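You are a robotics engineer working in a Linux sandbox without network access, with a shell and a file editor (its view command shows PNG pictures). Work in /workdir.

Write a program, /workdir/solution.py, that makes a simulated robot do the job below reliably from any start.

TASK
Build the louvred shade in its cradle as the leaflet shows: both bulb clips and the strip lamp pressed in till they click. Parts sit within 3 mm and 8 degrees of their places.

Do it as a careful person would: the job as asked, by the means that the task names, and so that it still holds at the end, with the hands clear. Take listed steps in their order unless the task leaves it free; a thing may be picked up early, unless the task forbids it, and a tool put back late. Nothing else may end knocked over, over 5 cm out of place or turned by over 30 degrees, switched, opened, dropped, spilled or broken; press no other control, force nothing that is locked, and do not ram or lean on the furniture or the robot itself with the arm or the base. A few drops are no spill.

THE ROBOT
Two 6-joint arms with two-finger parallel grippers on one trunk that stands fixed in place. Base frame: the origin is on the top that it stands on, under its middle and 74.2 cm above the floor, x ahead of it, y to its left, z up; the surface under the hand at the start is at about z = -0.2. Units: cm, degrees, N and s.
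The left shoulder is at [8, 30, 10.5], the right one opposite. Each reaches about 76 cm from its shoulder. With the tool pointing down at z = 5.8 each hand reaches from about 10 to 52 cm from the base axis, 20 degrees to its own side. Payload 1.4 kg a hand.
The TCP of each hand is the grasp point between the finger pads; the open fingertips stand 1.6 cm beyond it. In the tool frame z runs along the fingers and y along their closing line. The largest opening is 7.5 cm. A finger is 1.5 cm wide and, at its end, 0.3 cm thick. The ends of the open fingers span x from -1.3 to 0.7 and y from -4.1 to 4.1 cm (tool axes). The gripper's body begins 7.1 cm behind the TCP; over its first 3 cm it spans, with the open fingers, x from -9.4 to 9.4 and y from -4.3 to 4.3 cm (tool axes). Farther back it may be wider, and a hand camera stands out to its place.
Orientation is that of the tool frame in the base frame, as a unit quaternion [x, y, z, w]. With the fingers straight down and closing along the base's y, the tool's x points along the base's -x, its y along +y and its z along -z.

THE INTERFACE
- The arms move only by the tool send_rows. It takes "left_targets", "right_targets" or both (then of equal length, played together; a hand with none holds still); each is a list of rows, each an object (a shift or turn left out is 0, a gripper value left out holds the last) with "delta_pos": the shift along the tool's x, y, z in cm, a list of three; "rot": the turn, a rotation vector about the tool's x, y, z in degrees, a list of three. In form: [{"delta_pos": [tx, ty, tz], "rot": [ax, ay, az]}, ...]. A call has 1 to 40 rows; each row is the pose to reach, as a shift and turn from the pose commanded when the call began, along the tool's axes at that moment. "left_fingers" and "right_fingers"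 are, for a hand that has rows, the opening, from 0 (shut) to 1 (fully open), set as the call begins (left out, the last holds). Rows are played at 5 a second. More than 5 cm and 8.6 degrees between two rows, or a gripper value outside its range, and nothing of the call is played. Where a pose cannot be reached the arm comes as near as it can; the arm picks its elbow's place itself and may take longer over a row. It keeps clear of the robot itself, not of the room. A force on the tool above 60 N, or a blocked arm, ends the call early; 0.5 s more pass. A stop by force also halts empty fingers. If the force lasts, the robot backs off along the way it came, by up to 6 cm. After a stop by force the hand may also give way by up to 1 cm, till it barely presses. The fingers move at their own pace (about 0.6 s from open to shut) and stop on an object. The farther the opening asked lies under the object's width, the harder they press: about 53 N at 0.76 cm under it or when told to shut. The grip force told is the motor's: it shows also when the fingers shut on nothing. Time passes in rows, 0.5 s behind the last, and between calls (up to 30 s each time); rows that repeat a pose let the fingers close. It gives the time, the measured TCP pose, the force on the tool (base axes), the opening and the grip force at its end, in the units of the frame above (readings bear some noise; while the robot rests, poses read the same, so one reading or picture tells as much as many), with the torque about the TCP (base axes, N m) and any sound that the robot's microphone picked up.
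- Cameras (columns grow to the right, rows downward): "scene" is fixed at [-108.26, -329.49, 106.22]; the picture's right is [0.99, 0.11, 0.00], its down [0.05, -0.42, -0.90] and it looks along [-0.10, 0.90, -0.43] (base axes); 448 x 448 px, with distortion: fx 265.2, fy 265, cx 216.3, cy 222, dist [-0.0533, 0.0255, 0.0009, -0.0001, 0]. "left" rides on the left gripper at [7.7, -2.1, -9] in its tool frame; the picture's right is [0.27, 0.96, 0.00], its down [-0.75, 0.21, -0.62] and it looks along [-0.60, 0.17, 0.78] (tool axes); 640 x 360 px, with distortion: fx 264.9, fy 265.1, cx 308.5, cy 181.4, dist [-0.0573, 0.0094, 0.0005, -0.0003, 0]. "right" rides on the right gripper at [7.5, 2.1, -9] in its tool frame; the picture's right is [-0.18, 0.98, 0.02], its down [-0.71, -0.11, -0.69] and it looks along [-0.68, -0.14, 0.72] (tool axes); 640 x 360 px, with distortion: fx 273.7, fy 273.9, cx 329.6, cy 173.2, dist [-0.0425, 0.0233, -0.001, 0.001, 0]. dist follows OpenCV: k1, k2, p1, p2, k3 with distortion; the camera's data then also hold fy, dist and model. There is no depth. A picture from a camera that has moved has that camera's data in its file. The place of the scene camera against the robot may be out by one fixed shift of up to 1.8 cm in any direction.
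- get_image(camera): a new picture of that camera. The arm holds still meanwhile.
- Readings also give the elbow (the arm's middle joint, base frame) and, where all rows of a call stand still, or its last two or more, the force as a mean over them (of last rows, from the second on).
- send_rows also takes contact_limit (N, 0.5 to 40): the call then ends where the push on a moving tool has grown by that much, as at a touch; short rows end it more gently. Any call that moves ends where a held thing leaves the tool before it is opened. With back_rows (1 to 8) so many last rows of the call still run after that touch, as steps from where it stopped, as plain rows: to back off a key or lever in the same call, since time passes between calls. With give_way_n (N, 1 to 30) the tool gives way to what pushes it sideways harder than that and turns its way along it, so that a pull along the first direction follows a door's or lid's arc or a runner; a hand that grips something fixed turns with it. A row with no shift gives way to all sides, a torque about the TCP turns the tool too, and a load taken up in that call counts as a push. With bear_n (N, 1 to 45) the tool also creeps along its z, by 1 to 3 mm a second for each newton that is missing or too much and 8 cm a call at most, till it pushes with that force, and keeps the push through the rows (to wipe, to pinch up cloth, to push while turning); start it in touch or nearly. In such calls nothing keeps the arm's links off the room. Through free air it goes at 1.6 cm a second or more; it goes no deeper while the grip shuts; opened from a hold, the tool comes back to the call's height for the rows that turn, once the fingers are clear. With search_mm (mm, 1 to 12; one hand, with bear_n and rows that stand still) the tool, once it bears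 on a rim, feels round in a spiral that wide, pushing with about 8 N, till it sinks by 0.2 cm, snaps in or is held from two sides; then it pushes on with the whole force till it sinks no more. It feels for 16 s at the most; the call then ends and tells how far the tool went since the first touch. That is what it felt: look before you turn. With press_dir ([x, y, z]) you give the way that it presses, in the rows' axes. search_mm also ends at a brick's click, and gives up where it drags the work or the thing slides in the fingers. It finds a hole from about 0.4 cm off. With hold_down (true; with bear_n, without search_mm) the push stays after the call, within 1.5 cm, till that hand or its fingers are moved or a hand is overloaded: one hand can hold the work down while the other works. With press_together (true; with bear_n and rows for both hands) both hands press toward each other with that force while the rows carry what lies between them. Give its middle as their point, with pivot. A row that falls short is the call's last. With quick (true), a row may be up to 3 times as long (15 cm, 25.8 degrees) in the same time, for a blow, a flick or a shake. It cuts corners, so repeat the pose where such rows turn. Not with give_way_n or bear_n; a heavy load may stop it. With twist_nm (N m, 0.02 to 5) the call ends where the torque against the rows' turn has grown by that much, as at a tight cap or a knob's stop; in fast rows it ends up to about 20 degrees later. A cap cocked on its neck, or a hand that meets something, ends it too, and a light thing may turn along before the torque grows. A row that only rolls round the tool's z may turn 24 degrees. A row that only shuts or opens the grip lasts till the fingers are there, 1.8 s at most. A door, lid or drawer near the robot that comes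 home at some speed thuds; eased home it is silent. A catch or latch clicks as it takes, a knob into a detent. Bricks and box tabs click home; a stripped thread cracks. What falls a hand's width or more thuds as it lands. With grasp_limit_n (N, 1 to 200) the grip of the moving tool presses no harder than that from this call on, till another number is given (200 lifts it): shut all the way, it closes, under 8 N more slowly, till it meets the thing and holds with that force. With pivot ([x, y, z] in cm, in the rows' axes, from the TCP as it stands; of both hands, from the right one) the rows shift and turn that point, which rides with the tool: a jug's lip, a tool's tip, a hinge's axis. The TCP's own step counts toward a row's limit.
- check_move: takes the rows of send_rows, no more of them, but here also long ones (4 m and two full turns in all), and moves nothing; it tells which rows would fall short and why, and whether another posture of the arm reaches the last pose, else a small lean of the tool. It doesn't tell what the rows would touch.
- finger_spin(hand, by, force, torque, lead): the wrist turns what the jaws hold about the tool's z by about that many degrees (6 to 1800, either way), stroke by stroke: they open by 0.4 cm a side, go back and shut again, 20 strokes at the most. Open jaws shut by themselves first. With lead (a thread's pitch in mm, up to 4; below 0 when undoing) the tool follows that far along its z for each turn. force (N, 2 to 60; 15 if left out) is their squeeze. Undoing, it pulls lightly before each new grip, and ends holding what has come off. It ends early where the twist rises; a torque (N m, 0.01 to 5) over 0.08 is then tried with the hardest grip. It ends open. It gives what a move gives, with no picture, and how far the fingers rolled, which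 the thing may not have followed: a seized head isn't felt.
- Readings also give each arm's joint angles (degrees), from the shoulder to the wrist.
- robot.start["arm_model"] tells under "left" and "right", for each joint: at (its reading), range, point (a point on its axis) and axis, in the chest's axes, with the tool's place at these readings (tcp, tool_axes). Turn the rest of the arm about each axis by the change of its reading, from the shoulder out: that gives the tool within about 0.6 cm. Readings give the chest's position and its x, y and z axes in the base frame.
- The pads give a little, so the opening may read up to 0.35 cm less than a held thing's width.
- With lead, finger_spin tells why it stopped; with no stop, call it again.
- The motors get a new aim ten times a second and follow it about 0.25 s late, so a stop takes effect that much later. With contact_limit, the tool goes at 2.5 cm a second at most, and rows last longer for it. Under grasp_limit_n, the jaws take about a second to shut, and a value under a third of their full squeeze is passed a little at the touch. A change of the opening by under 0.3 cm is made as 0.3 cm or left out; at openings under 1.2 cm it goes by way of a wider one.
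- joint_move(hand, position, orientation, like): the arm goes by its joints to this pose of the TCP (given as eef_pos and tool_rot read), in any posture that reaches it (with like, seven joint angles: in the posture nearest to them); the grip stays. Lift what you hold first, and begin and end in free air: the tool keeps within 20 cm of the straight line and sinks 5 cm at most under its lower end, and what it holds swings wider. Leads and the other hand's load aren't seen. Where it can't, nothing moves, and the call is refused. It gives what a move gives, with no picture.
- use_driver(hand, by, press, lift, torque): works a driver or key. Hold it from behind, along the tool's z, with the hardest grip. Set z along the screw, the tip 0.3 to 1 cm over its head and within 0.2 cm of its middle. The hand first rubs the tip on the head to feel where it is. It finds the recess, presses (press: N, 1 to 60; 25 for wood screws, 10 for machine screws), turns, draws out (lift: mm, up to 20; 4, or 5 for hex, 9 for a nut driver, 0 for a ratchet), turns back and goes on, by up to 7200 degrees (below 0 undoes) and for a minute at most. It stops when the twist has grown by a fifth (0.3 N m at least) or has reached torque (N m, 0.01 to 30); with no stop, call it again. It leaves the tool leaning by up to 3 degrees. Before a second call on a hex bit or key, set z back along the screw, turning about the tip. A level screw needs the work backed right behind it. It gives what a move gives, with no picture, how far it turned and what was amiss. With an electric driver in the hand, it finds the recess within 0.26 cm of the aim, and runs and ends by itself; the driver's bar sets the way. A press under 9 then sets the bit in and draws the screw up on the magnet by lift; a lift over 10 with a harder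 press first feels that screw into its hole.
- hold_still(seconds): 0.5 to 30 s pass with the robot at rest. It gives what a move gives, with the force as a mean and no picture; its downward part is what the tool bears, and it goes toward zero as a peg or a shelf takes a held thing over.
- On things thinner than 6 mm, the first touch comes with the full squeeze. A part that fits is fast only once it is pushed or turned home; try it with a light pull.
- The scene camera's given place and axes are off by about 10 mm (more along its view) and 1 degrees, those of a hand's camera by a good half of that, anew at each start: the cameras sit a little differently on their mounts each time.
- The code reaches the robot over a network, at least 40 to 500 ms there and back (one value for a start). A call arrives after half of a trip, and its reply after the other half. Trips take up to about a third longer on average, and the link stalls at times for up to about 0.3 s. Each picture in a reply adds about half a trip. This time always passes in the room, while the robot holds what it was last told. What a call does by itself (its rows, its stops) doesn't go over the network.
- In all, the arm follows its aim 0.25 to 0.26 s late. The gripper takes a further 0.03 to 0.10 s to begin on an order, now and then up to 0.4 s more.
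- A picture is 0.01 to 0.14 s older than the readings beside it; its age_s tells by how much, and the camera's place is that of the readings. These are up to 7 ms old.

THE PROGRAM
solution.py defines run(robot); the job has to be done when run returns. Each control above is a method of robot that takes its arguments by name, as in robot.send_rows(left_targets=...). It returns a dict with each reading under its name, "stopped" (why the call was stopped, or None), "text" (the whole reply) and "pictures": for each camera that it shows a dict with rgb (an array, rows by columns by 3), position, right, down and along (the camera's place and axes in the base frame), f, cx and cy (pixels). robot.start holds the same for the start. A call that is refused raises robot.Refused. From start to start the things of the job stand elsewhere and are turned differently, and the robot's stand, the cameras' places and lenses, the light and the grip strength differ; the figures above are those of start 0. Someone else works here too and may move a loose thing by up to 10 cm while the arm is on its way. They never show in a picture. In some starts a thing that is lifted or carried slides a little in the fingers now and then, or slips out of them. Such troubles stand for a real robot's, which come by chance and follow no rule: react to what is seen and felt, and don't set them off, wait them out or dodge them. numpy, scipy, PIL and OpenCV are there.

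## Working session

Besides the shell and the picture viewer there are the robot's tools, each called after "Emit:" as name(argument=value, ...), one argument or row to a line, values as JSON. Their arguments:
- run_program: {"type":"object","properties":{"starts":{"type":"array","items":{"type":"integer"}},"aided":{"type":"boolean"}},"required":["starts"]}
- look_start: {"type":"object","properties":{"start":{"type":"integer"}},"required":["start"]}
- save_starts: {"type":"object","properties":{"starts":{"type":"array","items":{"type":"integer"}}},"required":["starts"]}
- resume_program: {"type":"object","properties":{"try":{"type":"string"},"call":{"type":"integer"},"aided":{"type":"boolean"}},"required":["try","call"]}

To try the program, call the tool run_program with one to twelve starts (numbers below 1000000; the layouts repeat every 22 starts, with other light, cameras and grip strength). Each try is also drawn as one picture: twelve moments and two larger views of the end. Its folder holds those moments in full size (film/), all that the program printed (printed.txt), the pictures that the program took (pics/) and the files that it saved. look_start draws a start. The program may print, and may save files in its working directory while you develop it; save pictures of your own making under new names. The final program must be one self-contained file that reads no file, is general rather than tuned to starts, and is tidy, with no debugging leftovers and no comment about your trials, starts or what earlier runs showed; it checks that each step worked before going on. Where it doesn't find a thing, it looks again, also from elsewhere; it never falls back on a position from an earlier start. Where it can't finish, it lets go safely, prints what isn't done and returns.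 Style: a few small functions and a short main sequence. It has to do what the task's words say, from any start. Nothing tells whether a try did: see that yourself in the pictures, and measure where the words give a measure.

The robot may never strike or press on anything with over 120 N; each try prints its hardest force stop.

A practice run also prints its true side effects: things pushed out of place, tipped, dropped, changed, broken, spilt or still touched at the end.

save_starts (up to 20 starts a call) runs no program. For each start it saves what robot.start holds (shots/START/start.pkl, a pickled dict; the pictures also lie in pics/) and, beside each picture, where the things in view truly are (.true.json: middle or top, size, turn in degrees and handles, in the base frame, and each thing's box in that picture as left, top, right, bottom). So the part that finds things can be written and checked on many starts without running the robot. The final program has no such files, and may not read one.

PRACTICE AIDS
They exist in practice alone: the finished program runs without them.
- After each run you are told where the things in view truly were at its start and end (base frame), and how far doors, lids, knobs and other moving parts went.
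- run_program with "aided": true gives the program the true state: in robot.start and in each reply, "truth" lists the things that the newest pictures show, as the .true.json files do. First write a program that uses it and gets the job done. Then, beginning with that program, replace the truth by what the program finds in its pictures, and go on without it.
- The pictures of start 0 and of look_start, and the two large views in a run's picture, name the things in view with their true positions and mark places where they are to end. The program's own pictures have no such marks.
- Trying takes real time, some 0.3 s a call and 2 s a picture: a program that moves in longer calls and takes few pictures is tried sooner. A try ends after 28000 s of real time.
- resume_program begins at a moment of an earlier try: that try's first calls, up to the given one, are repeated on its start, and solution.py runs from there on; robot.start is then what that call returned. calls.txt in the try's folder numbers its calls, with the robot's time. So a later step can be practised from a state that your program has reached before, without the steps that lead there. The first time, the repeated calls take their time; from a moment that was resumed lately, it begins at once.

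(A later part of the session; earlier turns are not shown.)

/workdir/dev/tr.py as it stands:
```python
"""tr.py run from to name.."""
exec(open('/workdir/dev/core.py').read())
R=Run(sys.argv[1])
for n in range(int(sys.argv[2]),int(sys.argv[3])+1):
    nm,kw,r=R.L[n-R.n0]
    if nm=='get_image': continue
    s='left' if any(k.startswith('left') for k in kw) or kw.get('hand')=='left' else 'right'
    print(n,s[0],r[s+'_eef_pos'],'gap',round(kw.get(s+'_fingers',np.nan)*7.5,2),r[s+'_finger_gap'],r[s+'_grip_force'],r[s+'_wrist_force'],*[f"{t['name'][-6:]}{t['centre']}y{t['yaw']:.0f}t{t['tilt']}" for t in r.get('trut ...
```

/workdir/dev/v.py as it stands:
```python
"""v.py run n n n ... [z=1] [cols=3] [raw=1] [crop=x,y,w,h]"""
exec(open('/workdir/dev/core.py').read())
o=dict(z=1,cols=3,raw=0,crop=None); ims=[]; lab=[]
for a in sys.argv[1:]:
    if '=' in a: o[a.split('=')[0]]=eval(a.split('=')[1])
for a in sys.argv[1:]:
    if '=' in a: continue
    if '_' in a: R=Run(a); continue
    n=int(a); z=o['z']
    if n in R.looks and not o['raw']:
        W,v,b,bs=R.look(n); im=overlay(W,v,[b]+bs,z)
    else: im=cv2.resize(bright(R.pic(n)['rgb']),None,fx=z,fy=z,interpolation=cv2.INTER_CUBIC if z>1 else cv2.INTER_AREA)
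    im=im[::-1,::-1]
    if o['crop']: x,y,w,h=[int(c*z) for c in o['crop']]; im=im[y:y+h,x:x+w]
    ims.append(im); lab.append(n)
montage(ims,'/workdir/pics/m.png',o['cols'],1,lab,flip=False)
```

Emit:
run_program(
  starts=[165,166,167,168,169,170,171,172,173,174,175],
  aided=true,
)

```text
start 165: the program ran to its end; ended at 986 s after 541 calls; force stops 0; side effects: none; picture: runs/037_start165/film.png
truly, at the start (base frame, cm): slotted trough middle [31.6, 22.9, 2.7], turned 28.0 degrees; reflector strip middle [25.1, -8.5, 0.6], turned -106.0 degrees; brass louvre middle [31.8, -32.3, 1.8], turned -6.0 degrees; brass louvre middle [34.9, -32.7, 1.8], turned -6.0 degrees; brass louvre middle [37.9, -33.0, 1.8], turned -6.0 degrees; brass louvre middle [40.7, -33.2, 1.8], turned -6.0 degrees; brass louvre middle [43.8, -33.6, 1.8], turned -6.0 degrees; brass louvre middle [46.6, -33.8, 1.8], turned -6.0 degrees; walnut end cheek middle [28.9, -32.0, 3.6], turned -6.0 degrees; walnut end cheek middle [49.7, -34.1, 3.6], turned -6.0 degrees; bulb clip middle [26.8, -23.2, 0.8], turned 136.0 degrees; bulb clip middle [44.7, -23.0, 0.8], turned 98.0 degrees; strip lamp middle [49.3, 13.8, 1.2], turned 90.0 degrees; dimmer packet middle [31.8, -52.1, 1.3], turned -10.0 degrees; leaflet middle [64.5, -6.9, 13.2], turned -95.0 degrees; white spares box inner wall middle [28.9, -61.2, 0.1], turned to 0.0 degrees (shut 90.0, open 0.0)
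truly, at the end (base frame, cm): slotted trough middle [38.1, -8.9, 3.9], turned -96.0 degrees; reflector strip middle [38.1, -8.9, 2.1], turned -96.0 degrees; brass louvre middle [37.6, -13.7, 6.5], turned 84.0 degrees; brass louvre middle [38.0, -10.5, 6.5], turned 84.0 degrees; brass louvre middle [37.3, -16.9, 6.5], turned 84.0 degrees; brass louvre middle [38.3, -7.4, 6.5], turned 84.0 degrees; brass louvre middle [38.6, -4.2, 6.5], turned 84.0 degrees; brass louvre middle [38.9, -1.0, 6.5], turned 84.0 degrees; walnut end cheek middle [39.5, 4.0, 4.8], turned 84.0 degrees; walnut end cheek middle [36.8, -21.9, 4.8], turned 84.0 degrees; bulb clip middle [37.0, -19.8, 3.0], turned -95.0 degrees; bulb clip middle [39.2, 2.0, 3.0], turned 84.0 degrees; strip lamp middle [38.1, -8.9, 3.6], turned 84.0 degrees; dimmer packet middle [31.8, -52.1, 1.3], turned -10.0 degrees; white spares box inner wall middle [28.9, -61.2, 0.1], turned to 0.0 degrees (shut 90.0, open 0.0); white spares box wall top middle [28.4, -63.8, 0.1], turned to 0.0 degrees (shut 90.0, open 0.0)
truly, parts that move: white spares box inner wall turns from 90 (shut) to 0 (open) degrees: 0 at the start, 0 to 0 on the way, 0 at the end; white spares box wall top turns from 90 (shut) to 0 (open) degrees: 0 at the start, 0 to 0 on the way, 0 at the end; white spares box right front ear turns from 90 (shut) to 0 (open) degrees: -0 at the start, -0 to -0 on the way, -0 at the end; white spares box front wall turns from 90 (shut) to 0 (open) degrees: -0 at the start, -0 to -0 on the way, -0 at the end
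The shade is built.

start 166: the program ran to its end; ended at 571 s after 236 calls; force stops 0; side effects: none; picture: runs/037_start166/film.png
truly, at the start (base frame, cm): 
truly, at the end (base frame, cm): 
reflector: stopped in row 10 (right hand): the held thing left the tool; the commanded pose is now the measured one
reflector: the trough is not in its place
reflector: the trough is not in its place
reflector: the trough is not in its place
reflector: the trough is not in its place
reflector: the trough is not in its place
reflector: the trough is not in its place
reflector: the trough is not in its place
reflector: the trough is not in its place
reflector: the trough is not in its place
reflector: the trough is not in its place
reflector: the trough is not in its place
reflector: the trough is not in its place
reflector: stopped in row 7 (left hand): the arm was blocked (hand on something outside); the commanded pose is now the measured one
reflector: the trough is not in its place
too many troubles

start 167: the program ran to its end; ended at 1132 s after 564 calls; force stops 0; side effects: none; picture: runs/037_start167/film.png
truly, at the start (base frame, cm): slotted trough middle [26.5, 30.2, 2.3], turned 94.0 degrees; reflector strip middle [15.8, 2.8, 0.2], turned 106.0 degrees; brass louvre middle [35.2, -26.2, 1.3], turned 5.0 degrees; brass louvre middle [38.2, -25.9, 1.3], turned 5.0 degrees; brass louvre middle [41.0, -25.6, 1.3], turned 5.0 degrees; brass louvre middle [43.7, -25.4, 1.3], turned 5.0 degrees; brass louvre middle [46.7, -25.1, 1.3], turned 5.0 degrees; brass louvre middle [49.4, -24.8, 1.3], turned 5.0 degrees; walnut end cheek middle [32.4, -26.4, 3.1], turned 5.0 degrees; walnut end cheek middle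 [52.4, -24.5, 3.1], turned 5.0 degrees; bulb clip middle [46.4, -13.0, 0.4], turned 122.0 degrees; strip lamp middle [47.9, 2.2, 1.7], turned -85.0 degrees; dimmer packet middle [27.6, -43.2, 5.0], turned -53.0 degrees; white spares box inner wall middle [40.4, -48.1, -0.3], turned to 0.0 degrees (shut 90.0, open 0.0); white spares box wall top middle [40.2, -50.7, -0.3], turned to 0.0 degrees (shut 90.0, open 0.0); white spares box front wall middle [40.0, -53.4, -0.3], turned to -0.0 degrees (shut 90.0, open 0.0)
truly, at the end (base frame, cm): slotted trough middle [36.6, -2.0, 3.4], turned 95.0 degrees; brass louvre middle [37.0, -6.6, 5.8], turned 95.0 degrees; brass louvre middle [36.7, -3.5, 5.8], turned 95.0 degrees; brass louvre middle [37.2, -9.6, 5.8], turned 95.0 degrees; brass louvre middle [36.1, 2.6, 5.8], turned 95.0 degrees; brass louvre middle [36.4, -0.5, 5.8], turned 95.0 degrees; brass louvre middle [35.8, 5.6, 5.8], turned 95.0 degrees; walnut end cheek middle [35.4, 10.4, 4.3], turned 96.0 degrees; walnut end cheek middle [37.7, -14.4, 4.3], turned 95.0 degrees; dimmer packet middle [27.6, -43.2, 5.0], turned -53.0 degrees; white spares box right front ear middle [27.1, -52.3, -0.3], turned to -0.0 degrees (shut 90.0, open 0.0); white spares box inner wall middle [40.4, -48.1, -0.3], turned to 0.0 degrees (shut 90.0, open 0.0); white spares box wall top middle [40.2, -50.7, -0.3], turned to 0.0 degrees (shut 90.0, open 0.0); white spares box front wall middle [40.0, -53.4, -0.3], turned to -0.0 degrees (shut 90.0, open 0.0); white spares box right side middle [26.5, -61.5, -0.3], turned to 0.0 degrees (shut 90.0, open 0.0); white spares box middle [39.4, -62.4, -0.3], turned 176.0 degrees
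truly, parts that move: white spares box inner wall turns from 90 (shut) to 0 (open) degrees: 0 at the start, 0 to 0 on the way, 0 at the end; white spares box wall top turns from 90 (shut) to 0 (open) degrees: 0 at the start, 0 to 0 on the way, 0 at the end; white spares box front wall turns from 90 (shut) to 0 (open) degrees: -0 at the start, -0 to -0 on the way, -0 at the end; white spares box right front ear turns from 90 (shut) to 0 (open) degrees: -0 at the start, -0 to -0 on the way, -0 at the end; white spares box left front ear turns from 90 (shut) to 0 (open) degrees: -0 at the start, -0 to -0 on the way, -0 at the end; white spares box right side turns from 90 (shut) to 0 (open) degrees: 0 at the start, 0 to 0 on the way, 0 at the end; white spares box back wall turns from 90 (shut) to 0 (open) degrees: -0 at the start, -0 to -0 on the way, -0 at the end; white spares box left side turns from 90 (shut) to 0 (open) degrees: 0 at the start, 0 to 0 on the way, 0 at the end
The shade is built.

start 168: the program ran to its end; ended at 1085 s after 542 calls; force stops 0; side effects: none; picture: runs/037_start168/film.png
truly, at the start (base frame, cm): slotted trough middle [32.6, 66.0, 2.0], turned 174.0 degrees; reflector strip middle [31.7, 44.4, -0.3], turned 89.0 degrees; brass louvre middle [37.8, 9.4, 1.0], turned -5.0 degrees; brass louvre middle [40.9, 9.2, 1.0], turned -5.0 degrees; brass louvre middle [43.9, 8.9, 1.0], turned -5.0 degrees; brass louvre middle [47.0, 8.7, 1.0], turned -5.0 degrees; brass louvre middle [50.2, 8.4, 1.0], turned -5.0 degrees; walnut end cheek middle [31.4, 10.0, 2.9], turned -5.0 degrees; walnut end cheek middle [53.4, 8.1, 2.9], turned -5.0 degrees; strip lamp middle [52.8, 35.3, 1.4], turned -95.0 degrees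; white spares box left side middle [39.1, -32.4, -0.8], turned to 0.0 degrees (shut 90.0, open 0.0); white spares box left front ear middle [38.1, -23.2, -0.8], turned to -0.0 degrees (shut 90.0, open 0.0); white spares box left back ear middle [40.0, -41.3, -0.8], turned to 0.0 degrees (shut 90.0, open 0.0); white spares box middle [26.1, -33.7, -0.8], turned -174.0 degrees; white spares box front wall middle [25.2, -24.7, -0.8], turned to -0.0 degrees (shut 90.0, open 0.0); leaflet middle [60.4, -38.6, 12.3], turned -95.0 degrees
truly, at the end (base frame, cm): slotted trough middle [40.9, 33.3, 3.2], turned 85.0 degrees; reflector strip middle [40.9, 33.3, 1.3], turned 85.0 degrees; brass louvre middle [40.1, 24.9, 5.9], turned 85.0 degrees; brass louvre middle [41.0, 35.0, 5.9], turned 85.0 degrees; brass louvre middle [40.7, 31.6, 5.9], turned 85.0 degrees; brass louvre middle [40.4, 28.3, 5.9], turned 85.0 degrees; brass louvre middle [41.2, 38.4, 5.9], turned 85.0 degrees; brass louvre middle [41.5, 41.7, 5.9], turned 85.0 degrees; walnut end cheek middle [39.7, 19.6, 4.2], turned 85.0 degrees; walnut end cheek middle [42.0, 47.0, 4.2], turned 85.0 degrees; bulb clip middle [39.9, 21.8, 2.3], turned -95.0 degrees; bulb clip middle [41.8, 44.8, 2.3], turned -94.0 degrees; strip lamp middle [40.9, 33.3, 2.9], turned -95.0 degrees; white spares box middle [26.1, -33.7, -0.8], turned -174.0 degrees; white spares box back wall middle [27.1, -42.7, -0.8], turned to -0.0 degrees (shut 90.0, open 0.0); white spares box front wall middle [25.2, -24.7, -0.8], turned to -0.0 degrees (shut 90.0, open 0.0)
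truly, parts that move: white spares box left side turns from 90 (shut) to 0 (open) degrees: 0 at the start, 0 to 0 on the way, 0 at the end; white spares box left front ear turns from 90 (shut) to 0 (open) degrees: -0 at the start, -0 to -0 on the way, -0 at the end; white spares box left back ear turns from 90 (shut) to 0 (open) degrees: 0 at the start, 0 to 0 on the way, 0 at the end; white spares box front wall turns from 90 (shut) to 0 (open) degrees: -0 at the start, -0 to -0 on the way, -0 at the end; white spares box back wall turns from 90 (shut) to 0 (open) degrees: -0 at the start, -0 to -0 on the way, -0 at the end; white spares box lid turns from 90 (shut) to 0 (open) degrees: 0 at the start, 0 to 0 on the way, 0 at the end; white spares box right side turns from 90 (shut) to 0 (open) degrees: 0 at the start, 0 to 0 on the way, 0 at the end; white spares box right front ear turns from 90 (shut) to 0 (open) degrees: -0 at the start, -0 to -0 on the way, -0 at the end
The shade is built.

start 169: the program ran to its end; ended at 494 s after 215 calls; force stops 0; side effects: none; picture: runs/037_start169/film.png
truly, at the start (base frame, cm): slotted trough middle [34.5, 24.4, 2.5], turned 97.0 degrees; brass louvre middle [32.3, -32.3, 1.5], turned -3.0 degrees; brass louvre middle [35.3, -32.4, 1.5], turned -3.0 degrees; brass louvre middle [38.4, -32.6, 1.5], turned -3.0 degrees; brass louvre middle [41.5, -32.7, 1.5], turned -3.0 degrees; walnut end cheek middle [22.8, -31.8, 3.4], turned -3.0 degrees; walnut end cheek middle [44.8, -32.9, 3.4], turned -3.0 degrees; strip lamp middle [42.9, -5.7, 1.9], turned -93.0 degrees; dimmer packet middle [27.0, -45.3, 1.0], turned 21.0 degrees; leaflet middle [56.9, -5.2, 12.8], turned -92.0 degrees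; white spares box inner wall middle [26.2, -54.4, -0.3], turned to 0.0 degrees (shut 90.0, open 0.0); white spares box wall top middle [25.5, -57.0, -0.3], turned to 0.0 degrees (shut 90.0, open 0.0); white spares box left front ear middle [37.4, -62.8, -0.3], turned to -0.0 degrees (shut 90.0, open 0.0); white spares box front wall middle [24.8, -59.6, -0.3], turned to -0.0 degrees (shut 90.0, open 0.0); white spares box left side middle [34.9, -71.7, -0.3], turned to 0.0 degrees (shut 90.0, open 0.0); white spares box middle [22.4, -68.3, -0.3], turned 164.0 degrees
truly, at the end (base frame, cm): slotted trough middle [31.3, -8.1, 3.8], turned 87.0 degrees; reflector strip middle [31.3, -8.2, 1.9], turned -93.0 degrees; brass louvre middle [25.9, -32.0, 1.5], turned -3.0 degrees; brass louvre middle [29.2, -32.1, 1.5], turned -3.0 degrees; brass louvre middle [32.3, -32.3, 1.5], turned -3.0 degrees; brass louvre middle [35.3, -32.4, 1.5], turned -3.0 degrees; brass louvre middle [38.4, -32.6, 1.5], turned -3.0 degrees; brass louvre middle [41.5, -32.7, 1.5], turned -3.0 degrees; walnut end cheek middle [22.8, -31.8, 3.4], turned -3.0 degrees; walnut end cheek middle [44.8, -32.9, 3.4], turned -3.0 degrees; bulb clip middle [-2.7, -9.2, 0.5], turned 57.0 degrees; bulb clip middle [30.8, -19.6, 2.8], turned -93.0 degrees; strip lamp middle [42.9, -5.7, 1.9], turned -93.0 degrees
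truly, parts that move: white spares box inner wall turns from 90 (shut) to 0 (open) degrees: 0 at the start, 0 to 0 on the way, 0 at the end; white spares box wall top turns from 90 (shut) to 0 (open) degrees: 0 at the start, 0 to 0 on the way, 0 at the end; white spares box left front ear turns from 90 (shut) to 0 (open) degrees: -0 at the start, -0 to -0 on the way, -0 at the end; white spares box front wall turns from 90 (shut) to 0 (open) degrees: -0 at the start, -0 to -0 on the way, -0 at the end; white spares box left side turns from 90 (shut) to 0 (open) degrees: 0 at the start, 0 to 0 on the way, 0 at the end; white spares box right side turns from 90 (shut) to 0 (open) degrees: 0 at the start, 0 to 0 on the way, 0 at the end; white spares box right front ear turns from 90 (shut) to 0 (open) degrees: -0 at the start, -0 to -0 on the way, -0 at the end; white spares box back wall turns from 90 (shut) to 0 (open) degrees: -0 at the start, -0 to -0 on the way, -0 at the end
clip: it is not where it was
clip: there is no free way
clip: there is no free way
clip: there is no free way
clip: there is no free way
clip: there is no free way
clip: there is no free way
clip: there is no free way
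clip: there is no free way
clip: there is no free way
clip: there is no free way
clip: there is no free way
clip: there is no free way
clip: there is no free way
clip: there is no free way
too many troubles

start 170: the program ran to its end; ended at 1058 s after 558 calls; force stops 0; side effects: none; picture: runs/037_start170/film.png
truly, at the start (base frame, cm): slotted trough middle [30.2, 26.2, 2.1], turned 71.0 degrees; brass louvre middle [34.4, -29.2, 1.2], turned 2.0 degrees; brass louvre middle [37.4, -29.1, 1.2], turned 2.0 degrees; brass louvre middle [40.4, -29.0, 1.2], turned 2.0 degrees; brass louvre middle [43.2, -28.8, 1.2], turned 2.0 degrees; brass louvre middle [46.3, -28.7, 1.2], turned 2.0 degrees; brass louvre middle [49.1, -28.6, 1.2], turned 2.0 degrees; walnut end cheek middle [52.1, -28.5, 3.0], turned 2.0 degrees; strip lamp middle [48.7, -1.6, 1.5], turned -88.0 degrees; dimmer packet middle [36.1, -43.8, 0.7], turned -42.0 degrees; white spares box inner wall middle [32.9, -53.9, -0.5], turned to 0.0 degrees (shut 90.0, open 0.0); white spares box wall top middle [33.0, -56.5, -0.5], turned to 0.0 degrees (shut 90.0, open 0.0); white spares box left front ear middle [46.1, -58.6, -0.5], turned to -0.0 degrees (shut 90.0, open 0.0); white spares box front wall middle [33.1, -59.2, -0.5], turned to -0.0 degrees (shut 90.0, open 0.0); leaflet middle [62.4, 0.3, 12.6], turned -87.0 degrees; white spares box left side middle [46.4, -67.8, -0.5], turned to 0.0 degrees (shut 90.0, open 0.0)
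truly, at the end (base frame, cm): slotted trough middle [37.3, -5.0, 3.3], turned -88.0 degrees; reflector strip middle [37.3, -5.0, 1.5], turned -88.0 degrees; brass louvre middle [37.3, -6.6, 5.8], turned 92.0 degrees; brass louvre middle [37.4, -9.7, 5.8], turned 92.0 degrees; brass louvre middle [37.6, -12.9, 5.8], turned 92.0 degrees; brass louvre middle [37.1, -0.3, 5.8], turned 92.0 degrees; brass louvre middle [37.0, 2.9, 5.8], turned 92.0 degrees; brass louvre middle [37.2, -3.4, 5.8], turned 92.0 degrees; walnut end cheek middle [36.8, 7.9, 4.2], turned -87.0 degrees; walnut end cheek middle [37.7, -18.0, 4.2], turned -88.0 degrees; bulb clip middle [37.6, -15.9, 2.4], turned 92.0 degrees; bulb clip middle [36.9, 5.8, 2.4], turned -88.0 degrees; strip lamp middle [37.3, -5.0, 3.0], turned -88.0 degrees; dimmer packet middle [36.1, -43.8, 0.7], turned -42.0 degrees; white spares box inner wall middle [32.9, -53.9, -0.5], turned to 0.0 degrees (shut 90.0, open 0.0); white spares box wall top middle [33.0, -56.5, -0.5], turned to 0.0 degrees (shut 90.0, open 0.0)
truly, parts that move: white spares box inner wall turns from 90 (shut) to 0 (open) degrees: 0 at the start, 0 to 0 on the way, 0 at the end; white spares box wall top turns from 90 (shut) to 0 (open) degrees: 0 at the start, 0 to 0 on the way, 0 at the end; white spares box left front ear turns from 90 (shut) to 0 (open) degrees: -0 at the start, -0 to -0 on the way, -0 at the end; white spares box front wall turns from 90 (shut) to 0 (open) degrees: -0 at the start, -0 to -0 on the way, -0 at the end; white spares box left side turns from 90 (shut) to 0 (open) degrees: 0 at the start, 0 to 0 on the way, 0 at the end; white spares box right side turns from 90 (shut) to 0 (open) degrees: 0 at the start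, 0 to 0 on the way, 0 at the end; white spares box right front ear turns from 90 (shut) to 0 (open) degrees: -0 at the start, -0 to -0 on the way, -0 at the end; white spares box back wall turns from 90 (shut) to 0 (open) degrees: -0 at the start, -0 to -0 on the way, -0 at the end
clip: it is not where it was
The shade is built.

start 171: the program ran to its end; ended at 1579 s after 863 calls; force stops 0; side effects: none; picture: runs/037_start171/film.png
truly, at the start (base frame, cm): slotted trough middle [40.1, 29.0, 2.3], turned 68.0 degrees; reflector strip middle [15.3, -7.1, 0.0], turned 84.0 degrees; brass louvre middle [36.4, -30.1, 1.3], turned 0.0 degrees; brass louvre middle [39.5, -30.1, 1.3], turned 0.0 degrees; brass louvre middle [42.5, -30.1, 1.3], turned 0.0 degrees; brass louvre middle [45.8, -30.1, 1.3], turned 0.0 degrees; brass louvre middle [48.8, -30.1, 1.3], turned 0.0 degrees; walnut end cheek middle [30.0, -30.0, 3.2], turned 0.0 degrees; walnut end cheek middle [52.0, -30.1, 3.2], turned 0.0 degrees; bulb clip middle [46.6, -20.0, 0.3], turned 123.0 degrees; strip lamp middle [49.2, -3.1, 1.7], turned -90.0 degrees; dimmer packet middle [33.8, -43.9, 0.7], turned -136.0 degrees; white spares box left front ear middle [42.6, -56.5, -0.5], turned to -0.0 degrees (shut 90.0, open 0.0); white spares box inner wall middle [28.6, -55.6, -0.5], turned to 0.0 degrees (shut 90.0, open 0.0); white spares box wall top middle [29.5, -58.1, -0.5], turned to 0.0 degrees (shut 90.0, open 0.0); leaflet middle [63.0, -3.1, 12.6], turned -90.0 degrees
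truly, at the end (base frame, cm): slotted trough middle [37.6, -6.1, 3.5], turned -91.0 degrees; reflector strip middle [37.6, -6.1, 1.6], turned 89.0 degrees; brass louvre middle [37.5, -11.2, 6.2], turned 89.0 degrees; brass louvre middle [37.5, -7.7, 6.2], turned 89.0 degrees; brass louvre middle [37.5, -4.5, 6.2], turned 89.0 degrees; brass louvre middle [37.4, -14.6, 6.2], turned 89.0 degrees; brass louvre middle [37.6, -1.0, 6.2], turned 89.0 degrees; brass louvre middle [37.7, 2.3, 6.2], turned 89.0 degrees; walnut end cheek middle [37.8, 7.6, 4.5], turned 89.0 degrees; walnut end cheek middle [37.4, -19.9, 4.5], turned 89.0 degrees; bulb clip middle [37.4, -17.7, 2.6], turned 89.0 degrees; bulb clip middle [37.7, 5.5, 2.6], turned 89.0 degrees; strip lamp middle [37.6, -6.1, 3.2], turned -91.0 degrees; dimmer packet middle [33.8, -43.9, 0.7], turned -136.0 degrees; white spares box inner wall middle [28.6, -55.6, -0.5], turned to 0.0 degrees (shut 90.0, open 0.0); white spares box wall top middle [29.5, -58.1, -0.5], turned to 0.0 degrees (shut 90.0, open 0.0)
truly, parts that move: white spares box left front ear turns from 90 (shut) to 0 (open) degrees: -0 at the start, -0 to -0 on the way, -0 at the end; white spares box inner wall turns from 90 (shut) to 0 (open) degrees: 0 at the start, 0 to 0 on the way, 0 at the end; white spares box wall top turns from 90 (shut) to 0 (open) degrees: 0 at the start, 0 to 0 on the way, 0 at the end; white spares box front wall turns from 90 (shut) to 0 (open) degrees: -0 at the start, -0 to -0 on the way, -0 at the end; white spares box right side turns from 90 (shut) to 0 (open) degrees: 0 at the start, 0 to 0 on the way, 0 at the end; white spares box left side turns from 90 (shut) to 0 (open) degrees: 0 at the start,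 0 to 0 on the way, 0 at the end; white spares box right front ear turns from 90 (shut) to 0 (open) degrees: -0 at the start, -0 to -0 on the way, -0 at the end
reflector: it is not where it was
cheek: it does not go in
cheek: it does not go in
The shade is built.

start 172: the program ran to its end; ended at 1525 s after 663 calls; force stops 0; side effects: none; picture: runs/037_start172/film.png
truly, at the start (base frame, cm): slotted trough middle [33.0, 18.6, 2.3], turned -5.0 degrees; reflector strip middle [18.5, -6.7, 0.2], turned 68.0 degrees; brass louvre middle [32.5, -31.6, 1.3], turned -3.0 degrees; brass louvre middle [35.7, -31.8, 1.3], turned -3.0 degrees; brass louvre middle [38.7, -31.9, 1.3], turned -3.0 degrees; brass louvre middle [41.6, -32.1, 1.3], turned -3.0 degrees; brass louvre middle [44.8, -32.3, 1.3], turned -3.0 degrees; brass louvre middle [47.6, -32.5, 1.3], turned -3.0 degrees; walnut end cheek middle [29.5, -31.4, 3.2], turned -3.0 degrees; walnut end cheek middle [50.7, -32.7, 3.2], turned -3.0 degrees; bulb clip middle [28.0, -22.3, 0.4], turned -142.0 degrees; bulb clip middle [40.2, -42.1, 0.4], turned 43.0 degrees; strip lamp middle [49.6, -5.6, 1.7], turned -93.0 degrees; dimmer packet middle [31.3, -47.2, 0.9], turned -52.0 degrees; leaflet middle [62.5, -5.7, 12.7], turned -93.0 degrees; white spares box right front ear middle [26.5, -58.5, -0.4], turned to -0.0 degrees (shut 90.0, open 0.0)
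truly, at the end (base frame, cm): slotted trough middle [38.1, -7.8, 3.5], turned -94.0 degrees; brass louvre middle [37.7, -12.6, 6.1], turned 86.0 degrees; brass louvre middle [37.9, -9.5, 6.1], turned 86.0 degrees; brass louvre middle [37.5, -15.9, 6.1], turned 86.0 degrees; brass louvre middle [38.1, -6.2, 6.1], turned 87.0 degrees; brass louvre middle [38.4, -3.0, 6.1], turned 86.0 degrees; brass louvre middle [38.6, 0.2, 6.1], turned 86.0 degrees; walnut end cheek middle [38.9, 5.4, 4.4], turned -93.0 degrees; walnut end cheek middle [37.2, -21.1, 4.4], turned 86.0 degrees; bulb clip middle [38.8, 3.3, 2.6], turned 86.0 degrees; bulb clip middle [37.4, -18.9, 2.6], turned 86.0 degrees; strip lamp middle [38.1, -7.8, 3.2], turned -94.0 degrees; dimmer packet middle [31.3, -47.2, 0.9], turned -52.0 degrees; white spares box right front ear middle [26.5, -58.5, -0.4], turned to -0.0 degrees (shut 90.0, open 0.0); white spares box right side middle [20.6, -65.7, -0.4], turned to 0.0 degrees (shut 90.0, open 0.0); white spares box inner wall middle [39.8, -62.9, -0.4], turned to 0.0 degrees (shut 90.0, open 0.0)
truly, parts that move: white spares box right front ear turns from 90 (shut) to 0 (open) degrees: -0 at the start, -0 to -0 on the way, -0 at the end; white spares box right side turns from 90 (shut) to 0 (open) degrees: 0 at the start, 0 to 0 on the way, 0 at the end; white spares box inner wall turns from 90 (shut) to 0 (open) degrees: 0 at the start, 0 to 0 on the way, 0 at the end; white spares box front wall turns from 90 (shut) to 0 (open) degrees: -0 at the start, -0 to -0 on the way, -0 at the end; white spares box wall top turns from 90 (shut) to 0 (open) degrees: 0 at the start, 0 to 0 on the way, 0 at the end
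lamp: the lamp is not to be seen
lamp: the lamp is not to be seen
The shade is built.

start 173: the program ran to its end; ended at 1234 s after 608 calls; force stops 0; side effects: none; picture: runs/037_start173/film.png
truly, at the start (base frame, cm): slotted trough middle [29.9, 22.5, 2.0], turned 2.0 degrees; reflector strip middle [25.4, 3.0, -0.1], turned 80.0 degrees; brass louvre middle [35.8, -28.4, 1.1], turned 3.0 degrees; brass louvre middle [38.9, -28.2, 1.1], turned 3.0 degrees; brass louvre middle [42.0, -28.1, 1.1], turned 3.0 degrees; brass louvre middle [44.8, -28.0, 1.1], turned 3.0 degrees; brass louvre middle [48.0, -27.8, 1.1], turned 3.0 degrees; brass louvre middle [50.9, -27.7, 1.1], turned 3.0 degrees; walnut end cheek middle [32.8, -28.5, 2.9], turned 3.0 degrees; walnut end cheek middle [54.0, -27.6, 2.9], turned 3.0 degrees; bulb clip middle [28.4, -16.1, 0.1], turned 135.0 degrees; bulb clip middle [49.5, -17.8, 0.1], turned 158.0 degrees; strip lamp middle [50.3, -0.7, 1.5], turned -87.0 degrees; dimmer packet middle [34.8, -42.6, 0.6], turned 25.0 degrees; white spares box inner wall middle [34.5, -55.4, -0.6], turned to 0.0 degrees (shut 90.0, open 0.0); white spares box wall top middle [34.4, -58.0, -0.6], turned to 0.0 degrees (shut 90.0, open 0.0)
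truly, at the end (base frame, cm): slotted trough middle [38.8, -4.2, 3.2], turned -88.0 degrees; brass louvre middle [38.9, -9.0, 5.8], turned 92.0 degrees; brass louvre middle [38.8, -2.6, 5.8], turned -87.0 degrees; brass louvre middle [39.1, -12.2, 5.8], turned 92.0 degrees; brass louvre middle [38.8, -5.8, 5.8], turned 92.0 degrees; brass louvre middle [38.6, 0.7, 5.8], turned 92.0 degrees; brass louvre middle [38.5, 3.9, 5.8], turned 92.0 degrees; walnut end cheek middle [38.3, 9.0, 4.2], turned 92.0 degrees; walnut end cheek middle [39.3, -17.4, 4.2], turned 92.0 degrees; bulb clip middle [38.4, 6.9, 2.4], turned 92.0 degrees; bulb clip middle [39.2, -15.3, 2.4], turned -88.0 degrees; strip lamp middle [38.8, -4.2, 2.9], turned -88.0 degrees; dimmer packet middle [34.8, -42.6, 0.6], turned 25.0 degrees; white spares box inner wall middle [34.5, -55.4, -0.6], turned to 0.0 degrees (shut 90.0, open 0.0); white spares box right front ear middle [21.3, -60.1, -0.6], turned to -0.0 degrees (shut 90.0, open 0.0); white spares box wall top middle [34.4, -58.0, -0.6], turned to 0.0 degrees (shut 90.0, open 0.0)
truly, parts that move: white spares box inner wall turns from 90 (shut) to 0 (open) degrees: 0 at the start, 0 to 0 on the way, 0 at the end; white spares box wall top turns from 90 (shut) to 0 (open) degrees: 0 at the start, 0 to 0 on the way, 0 at the end; white spares box right front ear turns from 90 (shut) to 0 (open) degrees: -0 at the start, -0 to -0 on the way, -0 at the end; white spares box left front ear turns from 90 (shut) to 0 (open) degrees: -0 at the start, -0 to -0 on the way, -0 at the end
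trough: the fingers missed it
The shade is built.

start 174: the program ran to its end; ended at 1191 s after 612 calls; force stops 0; side effects: none; picture: runs/037_start174/film.png
truly, at the start (base frame, cm): slotted trough middle [26.7, 56.7, 2.0], turned 20.0 degrees; reflector strip middle [18.3, 34.5, 0.0], turned -97.0 degrees; brass louvre middle [30.5, 10.2, 1.1], turned 7.0 degrees; brass louvre middle [33.5, 10.5, 1.1], turned 7.0 degrees; brass louvre middle [36.4, 10.9, 1.1], turned 7.0 degrees; brass louvre middle [39.1, 11.2, 1.1], turned 7.0 degrees; brass louvre middle [42.0, 11.5, 1.1], turned 7.0 degrees; brass louvre middle [44.8, 11.9, 1.1], turned 7.0 degrees; walnut end cheek middle [27.5, 11.0, 2.9], turned 3.0 degrees; walnut end cheek middle [47.8, 12.2, 2.9], turned 7.0 degrees; bulb clip middle [26.7, 0.0, 0.2], turned 141.0 degrees; bulb clip middle [23.4, 3.7, 0.2], turned -123.0 degrees; strip lamp middle [42.7, 38.8, 1.5], turned -83.0 degrees; white spares box front wall middle [34.0, -24.8, -0.5], turned to -0.0 degrees (shut 90.0, open 0.0); white spares box middle [33.8, -33.8, -0.5], turned 178.0 degrees; white spares box left front ear middle [47.0, -24.9, -0.5], turned to -0.0 degrees (shut 90.0, open 0.0)
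truly, at the end (base frame, cm): slotted trough middle [31.5, 34.5, 3.2], turned -84.0 degrees; reflector strip middle [31.5, 34.4, 1.4], turned -84.0 degrees; brass louvre middle [32.3, 26.8, 5.6], turned 97.0 degrees; brass louvre middle [31.9, 29.9, 5.6], turned 97.0 degrees; brass louvre middle [31.6, 32.9, 5.6], turned 97.0 degrees; brass louvre middle [30.6, 42.1, 5.6], turned 97.0 degrees; brass louvre middle [31.2, 36.0, 5.6], turned 96.0 degrees; brass louvre middle [30.9, 39.0, 5.6], turned 97.0 degrees; walnut end cheek middle [32.9, 22.0, 4.0], turned 96.0 degrees; walnut end cheek middle [30.0, 47.0, 4.0], turned 96.0 degrees; bulb clip middle [32.7, 23.9, 2.3], turned -83.0 degrees; bulb clip middle [30.3, 45.0, 2.3], turned 96.0 degrees; strip lamp middle [31.5, 34.5, 2.8], turned -84.0 degrees; white spares box right side middle [20.7, -33.4, -0.5], turned to 0.0 degrees (shut 90.0, open 0.0); white spares box middle [33.8, -33.8, -0.5], turned 178.0 degrees; white spares box back wall middle [33.5, -42.8, -0.5], turned to -0.0 degrees (shut 90.0, open 0.0)
truly, parts that move: white spares box front wall turns from 90 (shut) to 0 (open) degrees: -0 at the start, -0 to -0 on the way, -0 at the end; white spares box left front ear turns from 90 (shut) to 0 (open) degrees: -0 at the start, -0 to -0 on the way, -0 at the end; white spares box right front ear turns from 90 (shut) to 0 (open) degrees: -0 at the start, -0 to -0 on the way, -0 at the end; white spares box right side turns from 90 (shut) to 0 (open) degrees: 0 at the start, 0 to 0 on the way, 0 at the end; white spares box right back ear turns from 90 (shut) to 0 (open) degrees: 0 at the start, 0 to 0 on the way, 0 at the end; white spares box wall top turns from 90 (shut) to 0 (open) degrees: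 0 at the start, 0 to 0 on the way, 0 at the end; white spares box inner wall turns from 90 (shut) to 0 (open) degrees: 0 at the start, 0 to 0 on the way, 0 at the end; white spares box back wall turns from 90 (shut) to 0 (open) degrees: -0 at the start, -0 to -0 on the way, -0 at the end
The shade is built.

start 175: the program ran to its end; ended at 1067 s after 565 calls; force stops 0; side effects: none; picture: runs/037_start175/film.png
truly, at the start (base frame, cm): slotted trough middle [47.9, 34.5, 2.1], turned 152.0 degrees; reflector strip middle [25.6, 13.9, -0.2], turned -137.0 degrees; brass louvre middle [26.4, -13.8, 1.1], turned -46.0 degrees; brass louvre middle [28.6, -16.1, 1.1], turned -46.0 degrees; walnut end cheek middle [15.3, -2.2, 3.1], turned -46.0 degrees; walnut end cheek middle [30.9, -18.5, 3.1], turned -46.0 degrees; strip lamp middle [48.1, 2.6, 1.5], turned -136.0 degrees; dimmer packet middle [6.1, -11.3, 0.6], turned -68.0 degrees; leaflet middle [57.7, -7.6, 12.4], turned -136.0 degrees; white spares box left side middle [-3.9, -33.9, -0.7], turned to 0.0 degrees (shut 90.0, open 0.0); leaflet middle [4.9, -57.9, 12.4], turned -136.0 degrees
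truly, at the end (base frame, cm): slotted trough middle [38.0, 8.7, 3.4], turned -136.0 degrees; reflector strip middle [37.9, 8.7, 1.5], turned -136.0 degrees; brass louvre middle [39.3, 9.9, 6.1], turned 44.0 degrees; brass louvre middle [41.7, 12.3, 6.1], turned 44.0 degrees; brass louvre middle [31.7, 2.8, 6.1], turned 44.0 degrees; brass louvre middle [36.6, 7.6, 6.1], turned 44.0 degrees; brass louvre middle [34.3, 5.1, 6.1], turned 44.0 degrees; brass louvre middle [44.2, 14.7, 6.1], turned 44.0 degrees; walnut end cheek middle [48.1, 18.4, 4.4], turned 44.0 degrees; walnut end cheek middle [27.8, -1.0, 4.4], turned 44.0 degrees; bulb clip middle [29.4, 0.6, 2.5], turned 44.0 degrees; bulb clip middle [46.5, 16.9, 2.5], turned -136.0 degrees; strip lamp middle [38.0, 8.7, 3.1], turned -136.0 degrees; leaflet middle [4.9, -57.9, 12.4], turned -136.0 degrees; white spares box left side middle [-3.9, -33.9, -0.7], turned to 0.0 degrees (shut 90.0, open 0.0); dimmer packet middle [6.1, -11.3, 0.6], turned -68.0 degrees
truly, parts that move: white spares box left side turns from 90 (shut) to 0 (open) degrees: 0 at the start, 0 to 0 on the way, 0 at the end; white spares box front wall turns from 90 (shut) to 0 (open) degrees: -0 at the start, -0 to -0 on the way, -0 at the end; white spares box inner wall turns from 90 (shut) to 0 (open) degrees: 0 at the start, 0 to 0 on the way, 0 at the end; white spares box back wall turns from 90 (shut) to 0 (open) degrees: -0 at the start, -0 to -0 on the way, -0 at the end; white spares box left front ear turns from 90 (shut) to 0 (open) degrees: -0 at the start, -0 to -0 on the way, -0 at the end; white spares box wall top turns from 90 (shut) to 0 (open) degrees: 0 at the start, 0 to 0 on the way, 0 at the end
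trough: the fingers missed it
The shade is built.
```

```bash
cd /workdir && dev/l 037_start166 0 175 'XX' 90
```

```text
66 find cradle .59 .27 [37.96 -7.47 2.20]
66 cradle [37.91 -7.49 0 0 0 -92.2] 1.03 [-3.36 14.86 0 0 0 0]
66 scan 2 [.16 2.03 5.05]
71 find rack .39 .27 [40.56 -31.61 3.60]
71 find cheek .66 .38 [51.52 -31.89 3.72]
71 find cheek .56 .38 [29.70 -30.99 3.80]
71 find louvre .48 .38 [48.30 -31.60 1.93]
71 find louvre .54 .38 [45.40 -31.37 1.87]
71 find louvre .50 .38 [42.13 -31.23 1.85]
71 find louvre .54 .38 [39.23 -31.03 1.87]
71 find louvre .51 .38 [36.07 -30.91 1.94]
71 find louvre .30 .38 [32.76 -30.80 1.93]
71 find trough .45 .27 [38.05 22.67 2.81]
71 find reflector .71 .27 [27.72 -6.30 .81]
71 find lamp .51 .27 [49.56 -4.38 2.07]
71 find packet .67 .27 [33.73 -46.67 1.58]
71 find clip .54 .27 [19.04 6.51 .92]
71 find clip .34 .54 [19.00 6.58 .98]
71 find clip .50 .27 [8.96 -14.38 .84]
71 find clip .34 .50 [8.92 -14.40 .84]
71 gauge [0 0 -.95]
71 lag [.37, .21, .27, .57, .85, .66] [.19 -.04 0]
71 lag [.32, .24, .26, .55, .63, .91] [.20 -.04 0]
71 hemmed reflector 29.06 False
71 hemmed lamp 20.80 False
71 === 0 trough cpu 72
71 plan 0 left 23.11 23.11 2.31 [37.91 -7.07 1.08 0 0 -91.9] cpu 72
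74   view trough [.13 .13 .43] .41
74 seen [-.07 .18 -.01 0 .1 0]
76   view trough [.49 .45 .41]
78 grip [.04 .05 .11 .1 -.2 .1] .29 .31
79 load 1.96
80   view trough [.45 .49 .45]
80 in hand [0 .02 -.01 0 -.1 0]
83   view trough [.43 .41 .38] [.50 .80] [.38 .52]
83 in hand = [.17 .84 4.32 2.1 -1.2 -.5] T[38.7, 21.5, 2.8] 43.0 0
87   view trough [.38 .38 .34] .32 [.45 .84] [.40 .52]
87 in hand [.01 .01 -.01 .1 0 0] [.47 .58 2.42 1.8 -1.1 -.2] T[38.7, 21.5, 2.8] 43.0 0
94 lined 7 [-.12 .06 0 -.1 .7 -.2] 2.57
95 peck [.28 .02 1.78 .8 -1.5 .2] T[38.7, 21.5, 2.8] 43.0 0
96 down [.06 .22 .10 .3 .4 -.1] T[38.7, 21.5, 2.8] 43.0 0
101 check trough 2 [.46 .32] [.10 .06 .08] T[38.7, 21.5, 2.8] 43.0 0
101 === 1 reflector cpu 75
101 plan 0 right 29.92 29.92 6.35 [37.83 -6.97 2.24 .4 .2 88.0] cpu 75
105   view reflector [.52 .48 .44]
105 seen =
107   view reflector [.43 .40 .36]
109 grip [.10 .06 -.07 .1 .2 .6] 4.96 5.15
110 load .73
111   view reflector [.30 .38 .36] .26
111 in hand [-.03 -.04 -.06 .3 -.1 -.4]
114   view reflector [.44 .40 .36] [.42 .38 .47] [.48 .52 .39]
114 in hand = [-.01 .45 6.88 .4 .6 .5] T(29.34 -9.23 -.17 y33 t0)
115   TEXT stopped in row 10 (right hand): the held thing left the tool; the commanded pose is now the measured one
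115 TROUBLE stopped in row 10 (right hand): the held thing left the tool; the commanded pose is now the measured one
118 scan 7 [2.23 2.65 3.79]
135 find reflector .14 .38 [38.61 -5.00 4.08]
135 find reflector .52 .38 [36.71 -7.56 3.08]
135 plan 0 left 47.94 47.94 7.15 [37.84 -7.02 2.30 .2 0 87.9] cpu 113
138   view reflector [.51 .49 .36]
138 seen [.05 -.01 .04 -.1 -.2 -.1]
140   view reflector [.54 .50 .47]
143 grip [-.05 -.15 -.29 .6 0 .2] 5.28 5.15
144 load .95
145   view reflector [.22 .22 .18] .10
145 in hand [.04 -.01 .03 -.3 -.2 .5]
148   view reflector [.06 .06 .01] 0 [.13 .56 .06] [0 .53 .15]
148 in hand = [-.82 -.30 5.78 .2 1.2 -.4] T(.66 -.93 .86 y0 t31)
152   view reflector [.05 .10 .17] .17! [.11 .63 .07] [-.01 .55 .02]
152 in hand = [-.53 -1.69 3.60 -1.5 .4 -.1] T(.66 -.93 .86 y0 t31)
152 TROUBLE the trough is not in its place
155   view reflector [.03 .03 -.01] .01 [.07 .76 .13] [-.02 .57 .01]
155 in hand = [.19 -1.14 5.45 -2.2 .4 -.7] T(.68 -.94 .88 y0 t31)
155 TROUBLE the trough is not in its place
158   view reflector [.03 .01 0] .03! [.08 .78 .17] [-.02 .55 .01]
158 in hand = [.44 -1.09 5.45 -2.1 -.1 -.6] T(.70 -.94 .89 y0 t31)
158 TROUBLE the trough is not in its place
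161   view reflector [.03 .04 -.05] -.02 [.08 .86 .10] [-.02 .57 .05]
161 in hand = [-.32 -.28 6.58 1.9 1.7 -1.6] T(.65 -.93 .86 y0 t31)
161 TROUBLE the trough is not in its place
164   view reflector [.02 .02 -.02] .01 [.05 .85 .11] [-.02 .57 .08]
164 in hand = [.16 -.57 6.12 -1.0 -.6 -.7] T(.67 -.94 .87 y0 t31)
164 TROUBLE the trough is not in its place
167   view reflector [.03 .03 -.01] -.01 [.08 .84 .13] [-.02 .56 .09]
167 in hand = [.32 -.60 6.04 -1.5 -1.1 -.7] T(.68 -.95 .89 y0 t31)
171   view reflector [.07 .05 .09] .12! [.16 .69 .08] [-.02 .54 .11]
171 in hand = [.23 -1.78 3.29 -1.3 -.3 -1.8] T(.67 -.95 .89 y0 t31)
171 TROUBLE the trough is not in its place
174   view reflector [.05 .03 -.04] 0 [.10 .71 .06] [-.01 .55 .07]
174 in hand = [.11 -.95 5.77 -1.8 -.4 -.8] T(.69 -.96 .92 y0 t31)
```

```bash
cd /workdir && python dev/tr.py 037_start166 108 149 reflector trough | cut -c1-170; python dev/v.py 037_start166 111 114 138 140 145 148 z=0.8 cols=3
```

```text
108 r [26.52, -13.35, 2.11] gap nan 6.32 0.0 [0.5, -1.0, 2.5]
109 r [26.55, -13.34, 2.1] gap 0.0 4.96 52.9 [1.4, 0.5, 3.7]
110 r [26.65, -13.44, 5.31] gap nan 4.96 52.7 [-1.0, 1.1, -3.0]
112 r [38.28, -14.5, 10.45] gap nan 4.96 52.8 [-4.2, -1.4, -1.7]
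115 r [38.43, -14.58, 5.79] gap nan 0.12 43.6 [-0.2, 0.9, 2.3]
116 r [38.41, -14.59, 5.84] gap nan 0.09 42.8 [-0.2, 0.1, 2.4]
117 r [38.44, -14.6, 5.84] gap 1.22 1.19 0.0 [1.7, 0.4, 0.2]
118 r [38.28, -14.65, 9.89] gap nan 1.19 0.0 [0.4, -1.2, -3.0]
119 r [23.63, -36.55, 14.35] gap nan 1.19 0.0 [3.1, 1.4, 2.6]
120 r [23.62, -36.54, 14.33] gap 0.0 0.0 41.1 [1.4, -0.3, 1.7]
121 l [40.61, -8.61, 14.69] gap nan 0.0 40.6 [-5.6, 4.3, -1.4]
123 l [40.24, 0.74, 22.02] gap nan 0.0 40.7 [5.4, -2.3, 2.2]
125 l [24.91, 35.86, 14.86] gap nan 0.0 40.6 [2.7, 0.1, 1.8]
126 r [34.67, 0.29, 26.7] gap nan 0.0 40.0 [-0.5, -5.5, -3.8] trough[37.9, -8.0, 4.1]y-93t0  strip[36.9, -8.6, 3.1]y-93t31
128 r [43.5, -11.99, 16.42] gap nan 0.0 40.7 [-1.1, -0.8, 1.5]
130 r [39.3, -10.88, 22.19] gap nan 0.0 40.9 [-3.3, -5.4, -3.8]
132 r [30.67, -17.74, 21.28] gap nan 0.0 40.6 [4.3, -0.5, 2.1]
134 r [48.95, -2.26, 25.28] gap nan 0.0 41.0 [-5.8, -2.9, -4.7] trough[37.9, -8.0, 4.1]y-93t0  strip[36.9, -8.6, 3.1]y-93t31
136 r [23.35, -36.49, 14.43] gap nan 0.0 40.6 [2.2, -0.9, 2.0]
137 l [33.86, -2.51, 7.56] gap 7.15 7.1 0.0 [-1.8, 4.8, -0.8]
139 l [35.13, -2.3, 5.7] gap nan 7.1 0.1 [-1.4, -0.6, 2.2]
141 l [35.88, -2.29, 4.57] gap nan 7.13 0.2 [-4.4, 0.7, 6.8]
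142 l [35.9, -2.32, 4.6] gap nan 7.13 0.4 [-6.8, 7.3, 2.8]
143 l [35.91, -2.48, 4.33] gap 0.0 5.28 53.1 [-4.0, 3.9, 2.5]
144 l [35.51, -2.44, 6.28] gap nan 5.28 53.2 [0.9, -1.3, -7.6]
146 l [37.7, -1.24, 10.2] gap nan 5.28 52.9 [-8.3, 6.8, -7.3]
149 l [36.3, -1.42, 8.28] gap nan 5.28 53.3 [5.5, -3.8, 7.4]
```

View /workdir/pics/m.png

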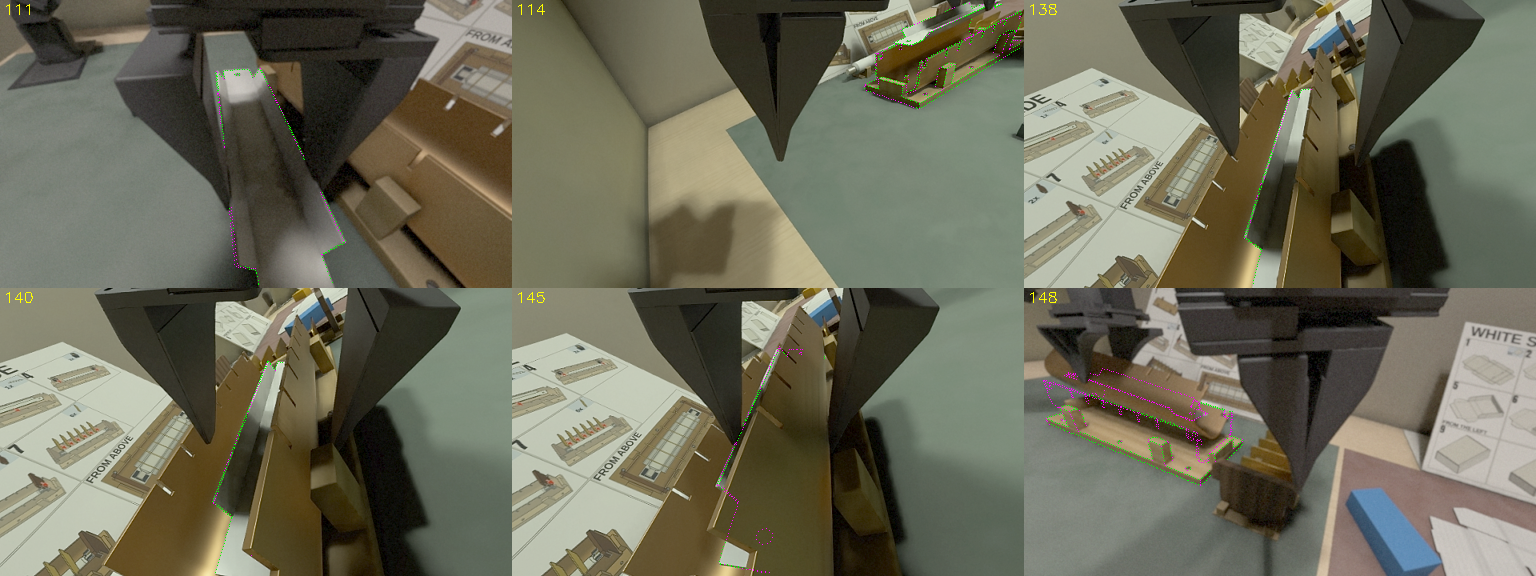

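```bash
cd /workdir && dev/l 037_start169 66 215 'view|lined|peck|down|press|load|in hand|louvre|cheek' 60
```

```text
66 find cradle .62 .27 [31.64 -8.49 1.96]
66 cradle [31.62 -8.52 0 0 0 -93.2] 1.04 [-3.65 14.47 0 0 0 0]
66 scan 1 [.16 2.31 5.12]
69 find rack .39 .27 [33.78 -32.66 3.62]
69 find trough .39 .27 [34.91 24.06 2.82]
69 find reflector .73 .27 [18.46 1.27 .75]
69 find lamp .63 .27 [43.21 -6.10 2.13]
69 find packet .73 .27 [26.99 -45.59 1.22]
69 find clip .49 .27 [5.91 -13.25 .79]
69 find clip .33 .49 [5.81 -13.31 .69]
69 find clip .48 .27 [22.85 -10.61 .82]
69 find clip .29 .48 [22.83 -10.59 .82]
69 gauge [0 0 .41]
69 lag [.33, .27, .33, .63, .79, .75] [.17 -.05 0]
69 lag [.41, .26, .26, .61, .72, .74] [.19 -.03 0]
69 hemmed reflector 25.71 False
69 hemmed clip 25.78 False
69 hemmed lamp 14.54 False
69 === 0 trough cpu 81
69 plan 0 left 19.88 19.88 2.31 [31.62 -8.44 1.10 0 0 86.9] cpu 81
72 seen [-.03 -.01 0 0 0 0]
76 grip [.11 -.08 .03 .1 0 -.5] .30 .31
96 check trough 2 [.38 .21] [.13 .02 .07] T[31.4, -8.1, 3.8] 87.0 0
96 === 1 reflector cpu 85
96 plan 0 right 25.57 25.57 7.20 [31.59 -8.31 2.26 .2 0 86.9] cpu 85
100 seen [0 .01 0 0 0 0]
104 grip [.07 -.10 -.04 .1 .3 .1] 5.02 5.20
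131 check reflector 2 [.63 .44] [-.05 .04 -.01] T(-.10 0 .01 y0 t0)
131 === 2 clip cpu 87
131 plan 2 right 19.20 84.21 4.88 [16.65 -6.18 .92 69.3 69.3 -69.3] cpu 90
134 seen [.01 0 0 0 0 .1]
138 grip [0 .04 -.02 .2 -.1 .2] 2.85 2.88
140 plan 2 right 7.76 73.12 4.88 [16.65 -6.18 .92 69.3 69.3 -69.3] cpu 92
149 plan 1 right 62.07 81.97 4.88 [12.11 10.38 .31 -26.1 7.0 148.0] cpu 93
151 seen [-.10 -.03 .06 -.3 0 -.5]
155 grip [-.20 -.23 -.03 .7 -.5 .1] 2.85 2.88
157 plan 1 right 46.79 66.71 4.88 [12.11 10.38 .31 -26.1 7.0 148.0] cpu 93
166 plan 0 right 17.27 17.27 4.88 [30.98 -19.85 1.62 -.2 -.2 86.8] cpu 94
166 route 16 0
169 seen [-.20 -.06 .03 -.1 0 -.5]
173 grip [.01 -.08 -.07 0 -.1 .2] 2.89 2.88
189   TEXT heard: snap
192 === 3 clip cpu 95
192 plan 0 left 57.57 57.57 4.88 [32.18 3.11 1.64 .1 -.1 -93.0] cpu 96
196 TROUBLE it is not where it was
196 scan 8 [1.17 1.96 3.79]
196 route 9 0
197   TEXT the left forearm leant on something, up to 10 N
215 find clip .57 .38 [-2.47 -9.13 .82]
215 find clip .40 .57 [-2.50 -9.15 .77]
215 plan 2 right 87.06 87.06 5.00 [12.99 7.47 .92 0 90.0 0] cpu 101
215 route 59 -3.83
215 TROUBLE there is no free way
215 plan 2 right 87.06 87.06 5.00 [12.99 7.47 .92 0 90.0 0] cpu 107
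215 route 59 -3.83
215 TROUBLE there is no free way
215 plan 2 right 87.06 87.06 5.00 [12.99 7.47 .92 0 90.0 0] cpu 113
215 route 59 -3.83
215 TROUBLE there is no free way
215 plan 2 right 87.06 87.06 5.00 [12.99 7.47 .92 0 90.0 0] cpu 119
```

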